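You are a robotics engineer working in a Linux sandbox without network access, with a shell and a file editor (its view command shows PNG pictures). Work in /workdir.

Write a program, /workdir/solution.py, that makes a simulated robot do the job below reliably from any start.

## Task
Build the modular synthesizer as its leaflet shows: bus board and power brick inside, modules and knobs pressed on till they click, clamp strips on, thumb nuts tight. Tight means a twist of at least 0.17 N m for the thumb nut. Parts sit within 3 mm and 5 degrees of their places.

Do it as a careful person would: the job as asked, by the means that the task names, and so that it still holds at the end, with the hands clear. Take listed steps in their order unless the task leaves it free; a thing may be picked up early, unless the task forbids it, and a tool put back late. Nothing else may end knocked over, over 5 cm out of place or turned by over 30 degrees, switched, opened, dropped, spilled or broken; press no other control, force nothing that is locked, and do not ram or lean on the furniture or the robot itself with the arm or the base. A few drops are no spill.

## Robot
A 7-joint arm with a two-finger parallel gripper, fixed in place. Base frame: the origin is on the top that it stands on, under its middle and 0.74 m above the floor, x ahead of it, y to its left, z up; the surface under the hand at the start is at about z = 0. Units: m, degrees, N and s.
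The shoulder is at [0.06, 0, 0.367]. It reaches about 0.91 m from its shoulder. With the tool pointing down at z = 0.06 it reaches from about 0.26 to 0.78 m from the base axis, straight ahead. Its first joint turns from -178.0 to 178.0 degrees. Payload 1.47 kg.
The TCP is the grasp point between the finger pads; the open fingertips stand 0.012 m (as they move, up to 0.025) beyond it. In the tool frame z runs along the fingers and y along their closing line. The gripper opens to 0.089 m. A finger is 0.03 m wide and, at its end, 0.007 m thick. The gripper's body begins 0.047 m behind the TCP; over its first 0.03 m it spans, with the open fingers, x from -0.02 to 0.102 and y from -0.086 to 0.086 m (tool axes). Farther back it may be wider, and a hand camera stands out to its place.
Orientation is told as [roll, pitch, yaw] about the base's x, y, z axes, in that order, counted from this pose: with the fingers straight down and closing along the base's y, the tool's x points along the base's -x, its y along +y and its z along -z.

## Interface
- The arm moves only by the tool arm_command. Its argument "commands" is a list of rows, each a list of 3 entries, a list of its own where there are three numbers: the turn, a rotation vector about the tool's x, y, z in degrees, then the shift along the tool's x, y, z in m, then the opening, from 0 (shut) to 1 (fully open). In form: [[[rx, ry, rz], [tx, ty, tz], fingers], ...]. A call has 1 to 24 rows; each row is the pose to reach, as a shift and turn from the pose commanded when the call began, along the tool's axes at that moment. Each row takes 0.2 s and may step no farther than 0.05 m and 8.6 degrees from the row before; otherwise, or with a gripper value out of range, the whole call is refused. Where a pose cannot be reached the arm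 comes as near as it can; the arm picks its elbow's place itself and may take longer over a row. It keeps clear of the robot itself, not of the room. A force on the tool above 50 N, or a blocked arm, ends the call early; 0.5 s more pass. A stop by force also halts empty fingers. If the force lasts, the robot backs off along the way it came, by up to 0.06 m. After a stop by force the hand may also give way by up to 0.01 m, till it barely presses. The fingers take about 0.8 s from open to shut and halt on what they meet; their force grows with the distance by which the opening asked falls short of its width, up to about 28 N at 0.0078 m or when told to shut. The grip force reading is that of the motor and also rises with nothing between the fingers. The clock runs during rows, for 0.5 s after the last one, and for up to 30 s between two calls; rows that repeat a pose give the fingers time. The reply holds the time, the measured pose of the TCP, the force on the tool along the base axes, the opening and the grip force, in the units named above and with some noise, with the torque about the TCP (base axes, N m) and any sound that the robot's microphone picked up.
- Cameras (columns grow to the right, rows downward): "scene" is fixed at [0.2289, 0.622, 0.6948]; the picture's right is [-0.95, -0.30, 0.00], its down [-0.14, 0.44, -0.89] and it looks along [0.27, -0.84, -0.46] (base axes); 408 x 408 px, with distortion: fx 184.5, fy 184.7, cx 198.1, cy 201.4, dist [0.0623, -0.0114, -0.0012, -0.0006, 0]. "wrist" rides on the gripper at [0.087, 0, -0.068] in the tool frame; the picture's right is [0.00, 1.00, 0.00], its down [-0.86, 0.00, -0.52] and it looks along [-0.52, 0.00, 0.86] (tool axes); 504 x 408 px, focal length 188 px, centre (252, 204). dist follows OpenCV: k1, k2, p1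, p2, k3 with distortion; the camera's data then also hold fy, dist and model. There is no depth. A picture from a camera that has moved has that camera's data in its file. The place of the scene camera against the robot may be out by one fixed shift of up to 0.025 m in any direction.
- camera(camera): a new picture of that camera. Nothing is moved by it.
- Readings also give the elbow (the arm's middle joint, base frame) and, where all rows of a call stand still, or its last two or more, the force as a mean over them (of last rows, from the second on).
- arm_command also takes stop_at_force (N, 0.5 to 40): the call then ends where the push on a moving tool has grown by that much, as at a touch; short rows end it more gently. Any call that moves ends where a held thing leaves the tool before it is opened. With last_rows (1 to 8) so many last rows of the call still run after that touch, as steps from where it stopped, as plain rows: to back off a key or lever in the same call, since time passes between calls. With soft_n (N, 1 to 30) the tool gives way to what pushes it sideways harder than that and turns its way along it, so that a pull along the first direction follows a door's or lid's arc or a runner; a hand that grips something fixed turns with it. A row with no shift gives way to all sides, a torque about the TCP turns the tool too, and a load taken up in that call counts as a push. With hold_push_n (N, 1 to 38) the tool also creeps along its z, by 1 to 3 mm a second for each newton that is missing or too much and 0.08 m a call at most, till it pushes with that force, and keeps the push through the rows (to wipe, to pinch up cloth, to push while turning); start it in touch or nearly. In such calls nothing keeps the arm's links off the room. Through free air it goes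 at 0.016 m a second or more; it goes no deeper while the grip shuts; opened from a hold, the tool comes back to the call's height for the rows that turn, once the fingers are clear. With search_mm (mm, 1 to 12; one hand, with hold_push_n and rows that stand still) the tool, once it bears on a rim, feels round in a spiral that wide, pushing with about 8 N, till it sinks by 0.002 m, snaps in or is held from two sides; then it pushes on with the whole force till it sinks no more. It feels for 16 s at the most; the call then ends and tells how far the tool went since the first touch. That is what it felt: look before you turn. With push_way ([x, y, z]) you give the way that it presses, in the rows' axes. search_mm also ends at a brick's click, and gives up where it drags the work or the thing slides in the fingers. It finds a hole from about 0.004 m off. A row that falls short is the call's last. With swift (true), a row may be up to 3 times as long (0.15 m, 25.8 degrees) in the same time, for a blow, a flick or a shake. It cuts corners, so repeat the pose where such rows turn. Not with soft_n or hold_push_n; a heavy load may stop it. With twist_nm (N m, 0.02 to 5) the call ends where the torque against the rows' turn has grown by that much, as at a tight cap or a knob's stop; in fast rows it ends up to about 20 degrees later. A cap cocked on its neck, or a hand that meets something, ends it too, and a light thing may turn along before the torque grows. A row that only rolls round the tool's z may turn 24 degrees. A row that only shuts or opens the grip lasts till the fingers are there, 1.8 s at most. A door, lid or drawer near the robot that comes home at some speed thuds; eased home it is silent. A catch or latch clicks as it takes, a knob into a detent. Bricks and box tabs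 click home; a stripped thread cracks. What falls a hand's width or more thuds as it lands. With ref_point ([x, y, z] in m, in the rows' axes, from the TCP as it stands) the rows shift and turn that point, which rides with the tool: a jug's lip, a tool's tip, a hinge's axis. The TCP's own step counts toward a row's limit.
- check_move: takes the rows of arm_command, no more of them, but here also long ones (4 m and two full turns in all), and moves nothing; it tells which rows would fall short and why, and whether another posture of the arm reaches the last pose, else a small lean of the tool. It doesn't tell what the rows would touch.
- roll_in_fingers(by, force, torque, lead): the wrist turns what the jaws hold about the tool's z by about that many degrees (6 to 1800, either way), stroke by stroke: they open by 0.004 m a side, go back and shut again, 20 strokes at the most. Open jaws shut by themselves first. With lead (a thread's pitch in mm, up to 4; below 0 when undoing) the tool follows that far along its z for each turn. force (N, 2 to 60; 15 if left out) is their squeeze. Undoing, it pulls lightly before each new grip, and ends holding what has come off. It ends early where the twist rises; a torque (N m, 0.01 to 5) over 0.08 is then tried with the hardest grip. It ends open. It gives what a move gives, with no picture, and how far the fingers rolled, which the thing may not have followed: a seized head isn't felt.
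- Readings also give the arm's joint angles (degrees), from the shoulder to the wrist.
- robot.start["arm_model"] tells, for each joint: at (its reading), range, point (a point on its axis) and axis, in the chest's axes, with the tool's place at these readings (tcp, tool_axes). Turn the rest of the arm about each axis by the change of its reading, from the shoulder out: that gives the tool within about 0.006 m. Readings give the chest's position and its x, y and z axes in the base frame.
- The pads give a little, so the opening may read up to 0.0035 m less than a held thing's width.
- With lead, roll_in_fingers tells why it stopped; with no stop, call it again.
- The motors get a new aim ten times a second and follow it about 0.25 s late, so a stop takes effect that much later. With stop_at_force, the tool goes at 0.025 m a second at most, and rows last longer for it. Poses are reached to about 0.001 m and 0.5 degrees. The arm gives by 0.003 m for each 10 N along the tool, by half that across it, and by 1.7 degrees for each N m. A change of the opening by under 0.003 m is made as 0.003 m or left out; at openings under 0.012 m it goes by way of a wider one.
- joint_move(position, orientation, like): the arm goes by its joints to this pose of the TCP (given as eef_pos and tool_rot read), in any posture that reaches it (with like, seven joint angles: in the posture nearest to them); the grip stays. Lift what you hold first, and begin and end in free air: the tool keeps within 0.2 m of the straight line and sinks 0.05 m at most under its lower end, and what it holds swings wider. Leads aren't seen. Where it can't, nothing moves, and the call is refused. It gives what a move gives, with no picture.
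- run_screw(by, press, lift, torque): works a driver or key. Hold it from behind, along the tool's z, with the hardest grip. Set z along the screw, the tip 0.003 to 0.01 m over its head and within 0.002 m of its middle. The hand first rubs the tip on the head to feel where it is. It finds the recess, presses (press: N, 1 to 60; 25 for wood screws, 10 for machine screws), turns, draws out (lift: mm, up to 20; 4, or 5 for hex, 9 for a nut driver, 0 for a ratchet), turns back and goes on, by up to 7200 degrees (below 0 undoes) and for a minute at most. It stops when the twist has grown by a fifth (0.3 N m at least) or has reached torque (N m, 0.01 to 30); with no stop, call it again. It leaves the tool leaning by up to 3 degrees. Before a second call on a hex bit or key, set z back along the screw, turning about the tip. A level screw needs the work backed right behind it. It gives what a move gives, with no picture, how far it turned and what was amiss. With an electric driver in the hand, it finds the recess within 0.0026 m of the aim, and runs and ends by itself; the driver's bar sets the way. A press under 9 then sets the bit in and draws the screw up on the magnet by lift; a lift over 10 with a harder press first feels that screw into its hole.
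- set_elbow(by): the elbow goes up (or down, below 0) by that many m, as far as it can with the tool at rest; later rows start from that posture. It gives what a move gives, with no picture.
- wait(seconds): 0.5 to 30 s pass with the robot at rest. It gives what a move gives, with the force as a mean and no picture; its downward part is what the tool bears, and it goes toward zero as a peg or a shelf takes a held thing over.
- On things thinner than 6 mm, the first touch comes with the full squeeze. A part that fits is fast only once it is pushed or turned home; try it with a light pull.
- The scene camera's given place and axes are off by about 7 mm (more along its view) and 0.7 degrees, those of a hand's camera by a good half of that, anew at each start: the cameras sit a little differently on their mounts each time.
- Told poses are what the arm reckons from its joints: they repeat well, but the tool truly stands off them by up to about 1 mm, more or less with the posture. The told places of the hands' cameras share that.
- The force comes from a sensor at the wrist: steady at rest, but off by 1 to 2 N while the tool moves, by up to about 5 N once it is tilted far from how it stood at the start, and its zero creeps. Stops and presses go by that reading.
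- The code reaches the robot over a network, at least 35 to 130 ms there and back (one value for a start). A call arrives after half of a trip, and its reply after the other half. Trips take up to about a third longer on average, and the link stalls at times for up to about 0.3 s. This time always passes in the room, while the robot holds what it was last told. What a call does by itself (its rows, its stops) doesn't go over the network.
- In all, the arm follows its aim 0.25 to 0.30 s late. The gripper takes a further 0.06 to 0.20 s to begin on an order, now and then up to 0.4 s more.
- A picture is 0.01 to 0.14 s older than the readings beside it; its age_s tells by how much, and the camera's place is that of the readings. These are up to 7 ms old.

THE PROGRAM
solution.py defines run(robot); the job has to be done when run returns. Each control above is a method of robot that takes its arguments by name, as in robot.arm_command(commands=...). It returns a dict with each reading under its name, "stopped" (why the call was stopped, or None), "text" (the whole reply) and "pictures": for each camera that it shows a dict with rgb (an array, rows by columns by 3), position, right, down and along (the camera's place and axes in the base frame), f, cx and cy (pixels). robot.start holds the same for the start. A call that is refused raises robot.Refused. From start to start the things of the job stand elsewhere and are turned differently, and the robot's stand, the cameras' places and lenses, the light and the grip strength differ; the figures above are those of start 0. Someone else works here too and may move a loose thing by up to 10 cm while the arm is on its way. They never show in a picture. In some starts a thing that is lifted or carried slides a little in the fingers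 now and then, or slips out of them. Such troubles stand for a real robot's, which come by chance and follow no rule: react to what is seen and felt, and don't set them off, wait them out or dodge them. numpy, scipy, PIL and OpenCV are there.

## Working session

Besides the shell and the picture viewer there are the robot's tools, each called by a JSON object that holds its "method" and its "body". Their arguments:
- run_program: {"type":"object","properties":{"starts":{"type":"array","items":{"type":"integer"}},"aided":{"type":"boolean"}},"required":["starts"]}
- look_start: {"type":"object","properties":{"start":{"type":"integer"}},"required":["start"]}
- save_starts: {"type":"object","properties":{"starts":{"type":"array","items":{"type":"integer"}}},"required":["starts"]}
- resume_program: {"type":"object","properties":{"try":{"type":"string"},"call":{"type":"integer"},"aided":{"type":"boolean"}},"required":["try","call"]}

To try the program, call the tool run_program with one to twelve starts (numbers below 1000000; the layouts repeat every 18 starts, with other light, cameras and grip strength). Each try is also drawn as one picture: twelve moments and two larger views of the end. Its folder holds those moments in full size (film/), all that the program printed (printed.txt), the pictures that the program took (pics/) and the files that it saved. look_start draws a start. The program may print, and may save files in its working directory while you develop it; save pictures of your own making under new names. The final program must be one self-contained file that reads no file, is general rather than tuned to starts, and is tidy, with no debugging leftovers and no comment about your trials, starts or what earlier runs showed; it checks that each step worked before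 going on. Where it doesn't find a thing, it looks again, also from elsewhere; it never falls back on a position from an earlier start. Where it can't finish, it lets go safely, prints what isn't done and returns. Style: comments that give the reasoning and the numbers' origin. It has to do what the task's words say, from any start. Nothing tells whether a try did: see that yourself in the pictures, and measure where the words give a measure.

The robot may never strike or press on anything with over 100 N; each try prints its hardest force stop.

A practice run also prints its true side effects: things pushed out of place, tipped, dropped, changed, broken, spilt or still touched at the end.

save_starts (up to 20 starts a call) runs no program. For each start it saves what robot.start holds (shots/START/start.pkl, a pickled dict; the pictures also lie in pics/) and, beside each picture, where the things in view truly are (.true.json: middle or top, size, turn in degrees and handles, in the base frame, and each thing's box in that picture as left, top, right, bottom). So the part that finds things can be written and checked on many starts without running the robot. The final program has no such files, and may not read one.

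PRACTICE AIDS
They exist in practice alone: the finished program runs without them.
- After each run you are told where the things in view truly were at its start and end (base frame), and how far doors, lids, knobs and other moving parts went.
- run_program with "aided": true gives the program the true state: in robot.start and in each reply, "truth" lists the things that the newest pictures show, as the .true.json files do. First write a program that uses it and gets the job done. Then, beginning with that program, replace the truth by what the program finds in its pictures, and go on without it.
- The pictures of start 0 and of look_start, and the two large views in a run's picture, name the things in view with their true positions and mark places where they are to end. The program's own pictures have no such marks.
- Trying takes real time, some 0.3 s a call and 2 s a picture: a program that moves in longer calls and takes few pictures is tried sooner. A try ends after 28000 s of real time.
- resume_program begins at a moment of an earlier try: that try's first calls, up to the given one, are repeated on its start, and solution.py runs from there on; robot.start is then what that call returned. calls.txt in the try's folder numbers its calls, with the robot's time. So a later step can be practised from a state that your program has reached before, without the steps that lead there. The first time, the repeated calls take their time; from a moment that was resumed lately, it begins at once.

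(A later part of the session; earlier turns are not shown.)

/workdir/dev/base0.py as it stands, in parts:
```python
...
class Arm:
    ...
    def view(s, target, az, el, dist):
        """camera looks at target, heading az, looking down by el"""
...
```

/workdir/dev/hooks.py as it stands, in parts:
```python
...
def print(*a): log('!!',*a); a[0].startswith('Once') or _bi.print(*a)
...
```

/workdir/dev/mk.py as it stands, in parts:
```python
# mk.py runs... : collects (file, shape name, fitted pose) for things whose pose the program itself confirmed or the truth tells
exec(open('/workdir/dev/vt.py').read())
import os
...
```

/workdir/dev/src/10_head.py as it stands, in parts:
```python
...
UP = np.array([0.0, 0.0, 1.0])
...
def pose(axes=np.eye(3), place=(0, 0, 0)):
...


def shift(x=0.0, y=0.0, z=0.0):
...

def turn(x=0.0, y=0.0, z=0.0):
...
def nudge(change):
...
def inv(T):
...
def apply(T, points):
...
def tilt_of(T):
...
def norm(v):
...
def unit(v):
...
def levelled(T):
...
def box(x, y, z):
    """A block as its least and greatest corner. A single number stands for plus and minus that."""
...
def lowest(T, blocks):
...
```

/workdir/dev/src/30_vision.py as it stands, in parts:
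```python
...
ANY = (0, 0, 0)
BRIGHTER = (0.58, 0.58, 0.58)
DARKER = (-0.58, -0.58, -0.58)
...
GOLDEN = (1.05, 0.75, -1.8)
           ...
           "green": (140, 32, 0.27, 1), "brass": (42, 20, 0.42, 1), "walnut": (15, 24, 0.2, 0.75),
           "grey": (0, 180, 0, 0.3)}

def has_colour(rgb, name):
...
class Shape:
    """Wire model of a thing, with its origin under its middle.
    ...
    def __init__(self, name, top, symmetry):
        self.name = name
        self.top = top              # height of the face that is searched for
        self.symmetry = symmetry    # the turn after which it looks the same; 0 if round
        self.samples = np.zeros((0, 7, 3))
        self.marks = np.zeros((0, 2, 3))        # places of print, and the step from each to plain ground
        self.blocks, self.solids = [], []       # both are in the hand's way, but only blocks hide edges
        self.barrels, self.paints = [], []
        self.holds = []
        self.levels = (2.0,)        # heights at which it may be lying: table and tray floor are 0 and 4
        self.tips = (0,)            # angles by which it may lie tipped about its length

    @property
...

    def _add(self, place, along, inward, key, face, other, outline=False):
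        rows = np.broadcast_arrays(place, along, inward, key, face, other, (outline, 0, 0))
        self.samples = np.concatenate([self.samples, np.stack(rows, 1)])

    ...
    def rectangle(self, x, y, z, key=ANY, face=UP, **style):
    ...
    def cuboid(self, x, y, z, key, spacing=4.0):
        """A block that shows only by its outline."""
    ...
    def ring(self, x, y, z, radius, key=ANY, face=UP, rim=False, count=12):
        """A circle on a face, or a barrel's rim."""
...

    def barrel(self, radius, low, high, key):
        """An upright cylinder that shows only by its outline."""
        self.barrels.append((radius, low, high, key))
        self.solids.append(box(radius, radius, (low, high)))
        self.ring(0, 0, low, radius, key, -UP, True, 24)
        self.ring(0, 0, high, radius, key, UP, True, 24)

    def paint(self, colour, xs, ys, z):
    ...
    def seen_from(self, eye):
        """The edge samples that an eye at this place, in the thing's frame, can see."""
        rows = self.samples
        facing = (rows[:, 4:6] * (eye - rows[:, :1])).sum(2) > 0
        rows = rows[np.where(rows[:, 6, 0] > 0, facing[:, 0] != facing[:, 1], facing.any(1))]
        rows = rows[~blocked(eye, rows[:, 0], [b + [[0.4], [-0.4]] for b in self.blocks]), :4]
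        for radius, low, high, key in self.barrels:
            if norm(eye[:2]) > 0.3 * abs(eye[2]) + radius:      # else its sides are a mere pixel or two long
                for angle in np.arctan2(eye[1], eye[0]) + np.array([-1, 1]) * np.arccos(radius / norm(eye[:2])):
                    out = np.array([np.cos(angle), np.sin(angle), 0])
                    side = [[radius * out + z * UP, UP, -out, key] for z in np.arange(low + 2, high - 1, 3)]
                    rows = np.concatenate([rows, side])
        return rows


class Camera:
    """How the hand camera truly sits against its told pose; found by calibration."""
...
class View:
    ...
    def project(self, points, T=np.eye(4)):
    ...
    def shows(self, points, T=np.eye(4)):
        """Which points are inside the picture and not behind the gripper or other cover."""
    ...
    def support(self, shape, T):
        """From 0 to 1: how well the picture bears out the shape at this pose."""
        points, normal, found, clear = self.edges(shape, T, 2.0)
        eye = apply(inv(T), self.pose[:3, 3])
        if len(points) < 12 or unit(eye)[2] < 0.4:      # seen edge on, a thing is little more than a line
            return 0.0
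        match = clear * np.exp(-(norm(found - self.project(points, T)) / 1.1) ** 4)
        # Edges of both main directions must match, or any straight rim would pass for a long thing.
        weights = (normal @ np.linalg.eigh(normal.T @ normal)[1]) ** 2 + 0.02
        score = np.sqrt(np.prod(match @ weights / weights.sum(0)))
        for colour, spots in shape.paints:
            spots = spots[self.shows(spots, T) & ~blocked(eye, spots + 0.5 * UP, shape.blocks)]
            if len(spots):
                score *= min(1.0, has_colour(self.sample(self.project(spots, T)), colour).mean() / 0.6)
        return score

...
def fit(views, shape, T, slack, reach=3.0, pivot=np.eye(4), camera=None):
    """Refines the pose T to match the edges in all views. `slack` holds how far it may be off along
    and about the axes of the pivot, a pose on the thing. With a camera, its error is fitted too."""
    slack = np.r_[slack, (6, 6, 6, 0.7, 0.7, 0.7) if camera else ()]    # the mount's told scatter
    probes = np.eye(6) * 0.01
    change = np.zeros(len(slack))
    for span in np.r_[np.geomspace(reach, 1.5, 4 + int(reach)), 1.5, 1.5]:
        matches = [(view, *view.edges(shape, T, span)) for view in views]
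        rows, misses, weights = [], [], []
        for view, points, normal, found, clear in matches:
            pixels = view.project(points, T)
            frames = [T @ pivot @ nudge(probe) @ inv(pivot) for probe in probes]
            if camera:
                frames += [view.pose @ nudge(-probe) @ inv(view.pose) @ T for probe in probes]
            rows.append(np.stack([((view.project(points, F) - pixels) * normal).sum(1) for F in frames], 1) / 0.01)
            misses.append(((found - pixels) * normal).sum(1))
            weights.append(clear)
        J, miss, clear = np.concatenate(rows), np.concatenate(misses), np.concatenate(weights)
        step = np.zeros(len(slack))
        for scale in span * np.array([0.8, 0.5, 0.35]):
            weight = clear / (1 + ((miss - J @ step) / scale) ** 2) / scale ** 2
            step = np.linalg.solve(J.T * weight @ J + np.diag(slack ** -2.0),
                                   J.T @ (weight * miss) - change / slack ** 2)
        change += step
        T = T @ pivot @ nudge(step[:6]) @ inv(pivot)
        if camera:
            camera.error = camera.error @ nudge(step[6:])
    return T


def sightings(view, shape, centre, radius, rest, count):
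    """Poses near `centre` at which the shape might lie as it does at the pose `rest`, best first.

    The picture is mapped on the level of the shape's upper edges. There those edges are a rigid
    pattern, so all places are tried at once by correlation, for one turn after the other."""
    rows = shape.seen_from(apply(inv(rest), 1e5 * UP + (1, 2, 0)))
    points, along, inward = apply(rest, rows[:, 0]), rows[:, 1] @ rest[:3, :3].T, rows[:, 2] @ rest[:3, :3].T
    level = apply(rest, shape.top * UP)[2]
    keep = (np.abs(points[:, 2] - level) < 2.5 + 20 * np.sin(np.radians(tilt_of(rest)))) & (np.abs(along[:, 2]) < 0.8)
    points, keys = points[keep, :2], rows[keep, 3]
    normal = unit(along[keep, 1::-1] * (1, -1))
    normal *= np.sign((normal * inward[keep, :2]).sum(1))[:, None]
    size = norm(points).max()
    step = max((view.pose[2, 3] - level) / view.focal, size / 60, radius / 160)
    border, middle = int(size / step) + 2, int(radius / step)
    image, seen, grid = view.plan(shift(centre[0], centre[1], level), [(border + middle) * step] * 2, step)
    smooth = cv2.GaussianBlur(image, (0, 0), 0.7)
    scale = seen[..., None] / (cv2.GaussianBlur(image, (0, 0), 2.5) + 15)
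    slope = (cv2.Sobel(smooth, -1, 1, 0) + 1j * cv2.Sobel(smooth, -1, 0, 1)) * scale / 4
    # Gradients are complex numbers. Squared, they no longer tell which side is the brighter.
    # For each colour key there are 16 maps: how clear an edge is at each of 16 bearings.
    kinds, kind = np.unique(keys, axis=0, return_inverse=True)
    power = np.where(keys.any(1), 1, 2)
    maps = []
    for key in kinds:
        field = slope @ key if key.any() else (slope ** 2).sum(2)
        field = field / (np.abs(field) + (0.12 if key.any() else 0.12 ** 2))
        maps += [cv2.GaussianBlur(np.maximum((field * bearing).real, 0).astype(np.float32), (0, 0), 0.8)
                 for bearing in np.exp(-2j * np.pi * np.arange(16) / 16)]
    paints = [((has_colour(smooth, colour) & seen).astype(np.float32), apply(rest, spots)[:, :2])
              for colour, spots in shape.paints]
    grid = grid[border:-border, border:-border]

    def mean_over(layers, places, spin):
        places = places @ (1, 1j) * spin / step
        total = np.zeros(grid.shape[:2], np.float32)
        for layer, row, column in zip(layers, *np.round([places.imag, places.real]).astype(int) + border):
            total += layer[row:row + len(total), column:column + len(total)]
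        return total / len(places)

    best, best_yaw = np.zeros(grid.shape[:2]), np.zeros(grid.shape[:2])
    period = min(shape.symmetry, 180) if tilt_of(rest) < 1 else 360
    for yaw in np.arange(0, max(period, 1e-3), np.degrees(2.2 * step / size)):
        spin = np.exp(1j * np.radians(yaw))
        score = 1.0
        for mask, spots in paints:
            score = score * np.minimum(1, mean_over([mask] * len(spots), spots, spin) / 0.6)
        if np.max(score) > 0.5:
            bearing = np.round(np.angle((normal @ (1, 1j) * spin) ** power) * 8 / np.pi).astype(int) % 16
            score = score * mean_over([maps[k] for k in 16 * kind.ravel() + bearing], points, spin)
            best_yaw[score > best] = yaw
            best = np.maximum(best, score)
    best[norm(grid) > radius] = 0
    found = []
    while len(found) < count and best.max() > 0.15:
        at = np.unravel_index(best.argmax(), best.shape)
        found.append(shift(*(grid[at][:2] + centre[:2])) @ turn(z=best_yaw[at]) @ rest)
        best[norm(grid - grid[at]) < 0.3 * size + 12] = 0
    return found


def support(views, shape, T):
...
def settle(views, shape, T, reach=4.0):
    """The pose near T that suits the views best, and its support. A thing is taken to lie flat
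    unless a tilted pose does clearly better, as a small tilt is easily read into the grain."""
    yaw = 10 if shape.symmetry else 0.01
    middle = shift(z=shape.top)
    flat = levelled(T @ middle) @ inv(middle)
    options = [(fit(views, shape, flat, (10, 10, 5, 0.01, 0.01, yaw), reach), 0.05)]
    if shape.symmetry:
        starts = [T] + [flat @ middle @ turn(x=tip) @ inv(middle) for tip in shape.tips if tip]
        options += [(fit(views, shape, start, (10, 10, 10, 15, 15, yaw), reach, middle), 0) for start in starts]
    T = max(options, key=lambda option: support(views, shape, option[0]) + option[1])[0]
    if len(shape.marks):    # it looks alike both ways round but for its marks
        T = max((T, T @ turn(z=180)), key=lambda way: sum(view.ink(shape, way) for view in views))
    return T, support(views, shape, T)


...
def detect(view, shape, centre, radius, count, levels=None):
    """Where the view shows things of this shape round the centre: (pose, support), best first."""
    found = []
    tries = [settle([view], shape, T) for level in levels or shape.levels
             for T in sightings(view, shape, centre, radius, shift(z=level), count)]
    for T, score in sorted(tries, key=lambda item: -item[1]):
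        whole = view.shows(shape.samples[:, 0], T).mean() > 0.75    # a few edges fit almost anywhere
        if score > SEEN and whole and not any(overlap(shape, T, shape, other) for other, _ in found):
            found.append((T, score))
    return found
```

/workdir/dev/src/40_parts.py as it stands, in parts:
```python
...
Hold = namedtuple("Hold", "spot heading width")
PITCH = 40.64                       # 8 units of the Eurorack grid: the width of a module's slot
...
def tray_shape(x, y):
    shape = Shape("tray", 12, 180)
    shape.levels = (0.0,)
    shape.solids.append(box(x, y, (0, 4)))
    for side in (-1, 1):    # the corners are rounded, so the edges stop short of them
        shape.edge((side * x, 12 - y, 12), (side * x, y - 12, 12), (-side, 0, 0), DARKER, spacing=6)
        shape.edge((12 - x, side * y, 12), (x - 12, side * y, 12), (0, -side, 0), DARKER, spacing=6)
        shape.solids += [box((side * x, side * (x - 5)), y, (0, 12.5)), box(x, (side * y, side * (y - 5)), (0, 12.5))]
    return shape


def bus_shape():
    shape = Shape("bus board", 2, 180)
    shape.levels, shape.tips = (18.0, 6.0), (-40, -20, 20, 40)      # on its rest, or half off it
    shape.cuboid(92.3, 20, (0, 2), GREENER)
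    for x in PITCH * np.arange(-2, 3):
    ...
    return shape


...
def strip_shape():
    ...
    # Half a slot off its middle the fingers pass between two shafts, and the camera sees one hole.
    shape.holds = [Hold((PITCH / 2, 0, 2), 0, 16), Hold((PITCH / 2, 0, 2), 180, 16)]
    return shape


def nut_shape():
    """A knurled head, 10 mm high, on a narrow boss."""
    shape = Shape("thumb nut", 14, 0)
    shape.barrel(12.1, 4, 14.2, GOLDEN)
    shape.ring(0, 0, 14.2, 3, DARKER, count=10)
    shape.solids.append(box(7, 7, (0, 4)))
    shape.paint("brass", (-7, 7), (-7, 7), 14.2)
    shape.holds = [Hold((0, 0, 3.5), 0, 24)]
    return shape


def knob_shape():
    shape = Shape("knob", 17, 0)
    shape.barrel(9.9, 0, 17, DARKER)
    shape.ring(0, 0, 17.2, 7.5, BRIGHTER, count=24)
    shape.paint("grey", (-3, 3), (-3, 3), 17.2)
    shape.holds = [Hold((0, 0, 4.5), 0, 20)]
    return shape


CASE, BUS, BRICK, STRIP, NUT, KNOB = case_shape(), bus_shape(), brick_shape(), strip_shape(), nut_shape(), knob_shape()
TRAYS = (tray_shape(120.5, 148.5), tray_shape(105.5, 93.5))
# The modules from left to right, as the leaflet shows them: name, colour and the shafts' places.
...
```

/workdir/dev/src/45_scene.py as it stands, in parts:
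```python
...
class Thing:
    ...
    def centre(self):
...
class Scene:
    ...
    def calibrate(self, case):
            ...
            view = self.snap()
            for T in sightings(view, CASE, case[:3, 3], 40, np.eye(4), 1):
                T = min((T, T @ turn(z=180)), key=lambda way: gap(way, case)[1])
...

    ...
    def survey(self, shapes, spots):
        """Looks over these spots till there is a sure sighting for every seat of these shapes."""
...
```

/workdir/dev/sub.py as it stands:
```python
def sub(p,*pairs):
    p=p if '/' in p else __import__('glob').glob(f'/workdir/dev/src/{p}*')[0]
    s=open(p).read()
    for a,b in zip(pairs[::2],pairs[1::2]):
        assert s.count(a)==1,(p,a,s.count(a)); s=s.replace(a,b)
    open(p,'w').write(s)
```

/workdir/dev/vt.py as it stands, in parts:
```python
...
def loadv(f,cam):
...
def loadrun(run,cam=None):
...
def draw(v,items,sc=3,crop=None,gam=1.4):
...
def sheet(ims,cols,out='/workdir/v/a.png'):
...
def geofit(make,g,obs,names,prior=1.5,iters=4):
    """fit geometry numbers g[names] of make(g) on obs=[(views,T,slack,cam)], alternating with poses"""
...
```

```bash
cd /workdir; cp -r dev/src dev/src_010; python3 - <<'E'
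exec(open('dev/sub.py').read())
sub('30',
'''        self.tips = (0,)            # angles by which it may lie tipped about its length
''','''        self.guesses = []           # turns about its middle by which a first sighting may be wrong
        self.part = self            # the upright shape of the same part
        self.lies = [self]          # the shapes of all the ways in which the part may come to lie
        self.righting = None        # for a fallen part: the turn that brings it to the lie before
''',
'''    def _add(self, place,''','''    def laid(self, how, top, symmetry):
        """A shape made of barrels, turned by `how` through right angles and put on the ground."""
        shape = Shape(self.name, top, symmetry)
        how = shift(*-apply(how, self.height / 2 * UP)) @ how
        how = shift(z=-lowest(how, self.bulk)) @ how
        shape.samples = np.concatenate([self.samples[:, :6] @ how[:3, :3].T, self.samples[:, 6:]], 1)
        shape.samples[:, 0] += how[:3, 3]
        shape.samples[:, 3] = self.samples[:, 3]
        shape.solids = [np.sort(apply(how, solid), 0) for solid in self.solids]
        shape.barrels = [(how, *barrel[1:]) for barrel in self.barrels]
        return shape

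    def may_lie_as(self, fallen, righting):
        fallen.part, fallen.levels, fallen.righting = self, self.levels, righting
        self.lies.append(fallen)

    def _add(self, place,''',
'''    def barrel(self, radius, low, high, key):
        """An upright cylinder that shows only by its outline."""
        self.barrels.append((radius, low, high, key))
        self.solids.append(box(radius, radius, (low, high)))
        self.ring(0, 0, low, radius, key, -UP, True, 24)
        self.ring(0, 0, high, radius, key, UP, True, 24)
''','''    def barrel(self, radius, low, high, key):
        """An upright cylinder that shows only by its outline."""
        self.barrels.append((np.eye(4), radius, low, high, key))
        self.solids.append(box(radius, radius, (low, high)))
        self.ring(0, 0, low, radius, key, -UP, True, 24)
        self.ring(0, 0, high, radius, key, UP, True, 24)
''',
'''        for radius, low, high, key in self.barrels:
            if norm(eye[:2]) > 0.3 * abs(eye[2]) + radius:      # else its sides are a mere pixel or two long
                for angle in np.arctan2(eye[1], eye[0]) + np.array([-1, 1]) * np.arccos(radius / norm(eye[:2])):
                    out = np.array([np.cos(angle), np.sin(angle), 0])
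                    side = [[radius * out + z * UP, UP, -out, key] for z in np.arange(low + 2, high - 1, 3)]
                    rows = np.concatenate([rows, side])
        return rows
''','''        for frame, radius, low, high, key in self.barrels:
            x, y, z = apply(inv(frame), eye)
            if np.hypot(x, y) > 0.3 * abs(z) + radius:      # else its sides are a mere pixel or two long
                for angle in np.arctan2(y, x) + np.array([-1, 1]) * np.arccos(radius / np.hypot(x, y)):
                    out, axis = frame[:3, :3] @ (np.cos(angle), np.sin(angle), 0), frame[:3, 2]
                    rows = np.concatenate([rows, [[frame[:3, 3] + radius * out + s * axis, axis, -out, key]
                                                  for s in np.arange(low + 2, high - 1, 3)]])
        for frame, radius, low, high, _ in self.barrels[:-1]:       # each may hide the ones after it
            rays = apply(inv(frame), rows[:, 0] + np.arange(1, 16)[:, None, None] * unit(eye - rows[:, 0]))
            inside = (norm(rays[..., :2]) < radius - 0.4) & (np.abs(rays[..., 2] * 2 - low - high) < high - low - 0.8)
            rows = rows[~inside.any(0)]
        return rows
''',
'''        if len(points) < 12 or unit(eye)[2] < 0.4:      # seen edge on, a thing is little more than a line
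''','''        if len(points) < 12 or unit(eye)[2] < 0.4 and not shape.barrels:    # a flat thing seen edge on is a line
''',
'''    and about the axes of the pivot, a pose on the thing. With a camera, its error is fitted too."""
    slack = np.r_[slack, (6, 6, 6, 0.7, 0.7, 0.7) if camera else ()]    # the mount's told scatter
    probes = np.eye(6) * 0.01
''','''    and about the axes of the pivot, a pose on the thing. With a camera, its error is fitted too.

    Blur and shine make a thing look up to half a pixel larger or smaller, which for a knob would
    mean 5 mm in distance. So each view may be magnified by about that much at no gain."""
    slack = np.r_[slack, (6, 6, 6, 0.7, 0.7, 0.7) if camera else (), [0.5] * len(views)]
    probes = np.eye(6) * 0.01
''',
'''        for view, points, normal, found, clear in matches:
            pixels = view.project(points, T)
''','''        for own, (view, points, normal, found, clear) in zip(np.eye(len(views)), matches):
            pixels, whole = view.project(points, T), view.project(shape.samples[:, 0], T)
            zoom = ((pixels - whole.mean(0)) * normal).sum(1) / max(norm(whole.std(0)), 1)
''',
'''            rows.append(np.stack([((view.project(points, F) - pixels) * normal).sum(1) for F in frames], 1) / 0.01)
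''','''            moves = [((view.project(points, F) - pixels) * normal).sum(1) / 0.01 for F in frames]
            rows.append(np.c_[np.transpose(moves), np.outer(zoom, own)])
''',
'''        change += step
''','''        change[:-len(views)] += step[:-len(views)]
''',
'''nudge(step[6:])
    return T''','''nudge(step[6:12])
    return T''',
)
E
cat > /tmp/z.py <<'E'
exec(open('/workdir/dev/vt.py').read())
def things(v):
    t=v.truth or []; return t['things'] if isinstance(t,dict) else t
ims=[]
for run,n in (('18',20),('21',10),('22',10)):
    vs,cam=loadrun('runs/010_start'+run); cam.error=vs[-1].extra['error']; c=[]
    for v in vs:
        for t in things(v):
            if t['name'].split()[-1] in('nut','knob') and t['tilt']>50:
                C=np.array(t['centre'])*1000; d=norm(C-v.pose[:3,3])
                if d<260 and v.shows(C[None])[0]: c.append((v,C,d,t))
    for v,C,d,t in c[::max(1,len(c)//n)][:n]:
        u=v.project(C); w=int(40*188/d)
        im=cv2.getRectSubPix(v.image,(w,w),tuple(map(float,u))); im=cv2.resize((255*(np.clip(im,0,255)/255)**(1/1.3)).astype(np.uint8),(180,180),interpolation=cv2.INTER_CUBIC)
        cv2.putText(im,f"{run} {v.file[-14:].split('v')[-1][:3] if 0 else v.file.split('/v')[-1][:3]} t{t['tilt']} d{d:.0f}",(2,12),0,.4,(255,0,0)); ims.append(im)
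sheet(ims,10)
E
python3 /tmp/z.py
```

```text
(no output)
```

View /workdir/v/a.png

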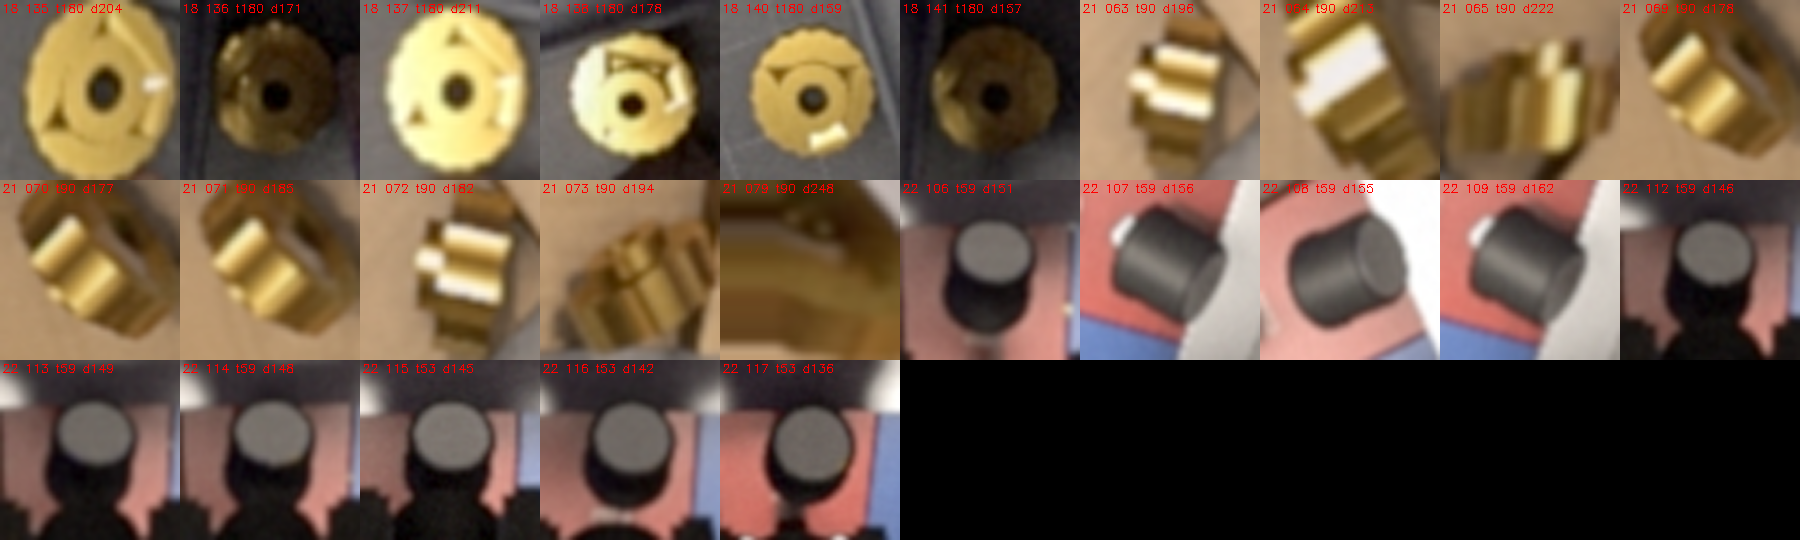

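```bash
cd /workdir; python3 - <<'E'
exec(open('dev/sub.py').read())
sub('30',
'''           "grey": (0, 180, 0, 0.3)}''','''           "wood": (33, 16, 0.2, 0.75), "grey": (0, 180, 0, 0.3), "black": (0, 180, 0, 0.45)}''',
'''        shape.barrels = [(how, *barrel[1:]) for barrel in self.barrels]
''','''        shape.barrels = [(how, *barrel[1:]) for barrel in self.barrels]
        shape.paints = [(colour, apply(how, spots)) for colour, spots in self.paints]
''',
'''        self.ring(0, 0, low, radius, key, -UP, True, 24)
        self.ring(0, 0, high, radius, key, UP, True, 24)
''','''        self.ring(0, 0, low, radius, key, -UP, True, round(2 * radius))
        self.ring(0, 0, high, radius, key, UP, True, round(2 * radius))
''',
'''def sightings(view, shape, centre, radius, rest, count):
    """Poses near `centre` at which the shape might lie as it does at the pose `rest`, best first.
''','''def sightings(view, shape, centre, radius, ground, count):
    """Poses near `centre` at which the shape might lie flat at the height `ground`, best first.
''',
'''    rows = shape.seen_from(apply(inv(rest), 1e5 * UP + (1, 2, 0)))
    points, along, inward = apply(rest, rows[:, 0]), rows[:, 1] @ rest[:3, :3].T, rows[:, 2] @ rest[:3, :3].T
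    level = apply(rest, shape.top * UP)[2]
    keep = (np.abs(points[:, 2] - level) < 2.5 + 20 * np.sin(np.radians(tilt_of(rest)))) & (np.abs(along[:, 2]) < 0.8)
    points, keys = points[keep, :2], rows[keep, 3]
    normal = unit(along[keep, 1::-1] * (1, -1))
    normal *= np.sign((normal * inward[keep, :2]).sum(1))[:, None]
    size = norm(points).max()
''','''    rows = shape.seen_from(1e5 * UP + (1, 2, 0))
    rows = rows[(np.abs(rows[:, 0, 2] - shape.top) < (13 if shape.barrels else 2.5)) & (np.abs(rows[:, 1, 2]) < 0.8)]
    points, keys = rows[:, 0, :2], rows[:, 3]
    normal = unit(rows[:, 1, 1::-1] * (1, -1))
    normal *= np.sign((normal * rows[:, 2, :2]).sum(1))[:, None]
    level, size = ground + shape.top, norm(points).max()
''',
'''    paints = [((has_colour(smooth, colour) & seen).astype(np.float32), apply(rest, spots)[:, :2])
              for colour, spots in shape.paints]
''','''    paints = [((has_colour(smooth, colour) & seen).astype(np.float32), spots[:, :2]) for colour, spots in shape.paints]
''',
'''    period = min(shape.symmetry, 180) if tilt_of(rest) < 1 else 360
    for yaw in np.arange(0, max(period, 1e-3), np.degrees(2.2 * step / size)):
''','''    for yaw in np.arange(0, 180, np.degrees(2.2 * step / size)) if shape.symmetry else [0]:
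''',
'''        found.append(shift(*(grid[at][:2] + centre[:2])) @ turn(z=best_yaw[at]) @ rest)
''','''        found.append(shift(*(grid[at][:2] + centre[:2]), ground) @ turn(z=best_yaw[at]))
''',
'''    yaw = 10 if shape.symmetry else 0.01
    middle = shift(z=shape.top)
    flat = levelled(T @ middle) @ inv(middle)
    options = [(fit(views, shape, flat, (10, 10, 5, 0.01, 0.01, yaw), reach), 0.05)]
    if shape.symmetry:
        starts = [T] + [flat @ middle @ turn(x=tip) @ inv(middle) for tip in shape.tips if tip]
        options += [(fit(views, shape, start, (10, 10, 10, 15, 15, yaw), reach, middle), 0) for start in starts]
    T = max(options, key=lambda option: support(views, shape, option[0]) + option[1])[0]
''','''    yaw = 15 if shape.symmetry else 0.01
    middle = shift(z=shape.top)

    def best(starts, slack):
        return max((fit(views, shape, start, slack, reach, middle) for start in starts),
                   key=lambda found: support(views, shape, found))

    starts = [levelled(T @ middle) @ guess @ inv(middle) for guess in [np.eye(4)] + shape.guesses]
    flat = best([start for start in starts if tilt_of(start) < 1], (10, 10, 5, 0.01, 0.01, yaw))
    T = best([T if tilt_of(T) > 1 else flat] + [start for start in starts if tilt_of(start) > 1], (10, 10, 10, 15, 15, yaw))
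    gain = support(views, shape, T) - support(views, shape, flat)
    if gain < 0.05 or shape.barrels and (gain < 0.12 or tilt_of(T) < 15):
        T = flat
''',
'''sightings(view, shape, centre, radius, shift(z=level), count)]''','''sightings(view, shape, centre, radius, level, count)]''',
)
sub('40',
'''    shape.solids.append(box(x, y, (0, 4)))
''','''    shape.blocks.append(box(x, y, (0, 4)))
''',
'''def bus_shape():''','''def rest_shape():
    """The wooden plate on whose two ribs the strips and the bus board lie."""
    shape = Shape("strip rest", 5, 180)
    shape.levels = (0.0,)
    shape.rectangle(130, 68, 5.2, GOLDEN)
    shape.blocks += [box(130, 68, (0, 5))] + [box((x - 4, x + 4), 68, (5, 18)) for x in (-33, 33)]
    shape.paint("wood", range(-120, 121, 20), range(-60, 61, 10), 5.2)
    return shape


def bus_shape():''',
'''    shape.levels, shape.tips = (18.0, 6.0), (-40, -20, 20, 40)      # on its rest, or half off it
''','''    shape.levels = (18.0, 6.0)      # on its rest, or half off it
    shape.guesses = [turn(x=angle) for angle in (-40, -20, 20, 40)]
''',
'''Hold((PITCH / 2, 0, 2), 180, 16)]
    return shape
''','''Hold((PITCH / 2, 0, 2), 180, 16)]

    on_edge = Shape(shape.name, 16, 180)
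    on_edge.cuboid(134, 4, (0, 16), ANY)
    on_edge.rectangle(134, 4, 16.1)
    on_edge.paint("grey", range(-110, 111, 20), (0,), 16.1)
    on_edge.holds = [Hold((0, 0, 5), 0, 8)]
    shape.may_lie_as(on_edge, turn(x=45))       # from 27 degrees on it falls flat by itself
    return shape


def add_falls(shape, radius, depth):
    """A round part may lie on its side, with its top toward +x, or on its head. A quarter turn in
    the hand brings it one lie nearer to upright. On its side it is taken at the top's end, so that
    the fingers reach only a few mm below it once it stands."""
    side = shape.laid(turn(y=90), radius, 360)
    side.guesses = [turn(z=angle) for angle in range(45, 360, 45)]
    side.holds = [Hold((6, 0, 2.5), heading, 2 * radius) for heading in (180, 0)]
    shape.may_lie_as(side, turn(y=-80))
    head = shape.laid(turn(y=180), depth, 0)
    head.holds = [Hold((0, 0, 2.5), heading, 2 * radius) for heading in (180, 0)]
    shape.may_lie_as(head, turn(y=-87))
''',
'''    shape.ring(0, 0, 14.2, 3, DARKER, count=10)
    shape.solids.append(box(7, 7, (0, 4)))
    shape.paint("brass", (-7, 7), (-7, 7), 14.2)
    shape.holds = [Hold((0, 0, 3.5), 0, 24)]
''','''    shape.barrel(7, 0, 4, ANY)
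    for z, face in ((14.2, UP), (0, -UP)):
        shape.ring(0, 0, z, 3, DARKER, face, count=14)
    shape.paint("brass", (-7, -4, 4, 7), (-6, 6), 10)
    shape.holds = [Hold((0, 0, 3.5), 0, 24)]
    add_falls(shape, 12, 10)
''',
'''    shape.barrel(9.9, 0, 17, DARKER)
    shape.ring(0, 0, 17.2, 7.5, BRIGHTER, count=24)
    shape.paint("grey", (-3, 3), (-3, 3), 17.2)
    shape.holds = [Hold((0, 0, 4.5), 0, 20)]
''','''    shape.barrel(9.9, 0, 16.5, DARKER)
    shape.ring(0, 0, 17.3, 7.5, BRIGHTER, count=24)
    shape.ring(0, 0, 0, 3.2, ANY, -UP, count=8)
    shape.solids.append(box(7.5, 7.5, (16.5, 17)))
    shape.paint("black", (-3, 3), (-3, 3), 12)
    shape.holds = [Hold((0, 0, 4.5), 0, 20)]
    add_falls(shape, 10, 17)
''',
'''TRAYS = (tray_shape(120.5, 148.5), tray_shape(105.5, 93.5))''','''TRAYS = (tray_shape(120.5, 148.5), tray_shape(105.5, 93.5), rest_shape())''',
)
sub('45','sightings(view, CASE, case[:3, 3], 40, np.eye(4), 1)','sightings(view, CASE, case[:3, 3], 40, 0, 1)')
E
cat > /tmp/r.py <<'E'
exec(open('/workdir/dev/vt.py').read())
def things(v):
    t=v.truth or []; return t['things'] if isinstance(t,dict) else t
ims=[]; obs=[]
for run in sorted(glob.glob('runs/010_*')):
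    cam=Camera(); v=loadv(sorted(glob.glob(run+'/v*survey.pkl'))[1],cam); cam.error=v.extra['error']
    t=[t for t in things(v) if t['name']=='strip rest'][0]; T0=shift(*np.array(t['centre'][:2])*1000)@turn(z=t['yaw'])
    f=detect(v,TRAYS[2],apply(v.extra['case'],(0,-220,10)),110,1)
    print(run[-2:],[(round(float(s),2),(inv(T0)@T)[:3,3].round(1)) for T,s in f])
    if len(ims)<3: ims.append(draw(v,[(TRAYS[2],T0)],3,(640,480)))
    for g in sorted(glob.glob(run+'/v*'))[7:70]:
        w=loadv(g,cam)
        if w.extra['built'] and len(w.extra['built'])>=9 and w.shows(TRAYS[2].samples[:,0],T0).mean()>0.6: obs.append(([w],T0,(1,1,.5,.01,.01,1),None))
def make(g):
    s=Shape('r',5,180); s.rectangle(g['x'],g['y'],g['z'],GOLDEN)
    for k in(-1,1): s.rectangle((k*g['a'],k*g['b']),g['c'],18)
    return s
print(len(obs),geofit(make,dict(x=130,y=68,z=5,a=29,b=37,c=68),obs[:40],list('xyzabc'),3))
sheet(ims,3)
E
python3 /tmp/r.py
```

```text
Traceback (most recent call last):
  File "/tmp/r.py", line 7, in <module>
    t=[t for t in things(v) if t['name']=='strip rest'][0]; T0=shift(*np.array(t['centre'][:2])*1000)@turn(z=t['yaw'])
      ~~~~~~~~~~~~~~~~~~~~~~~~~~~~~~~~~~~~~~~~~~~~~~~~~^^^
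IndexError: list index out of range
```

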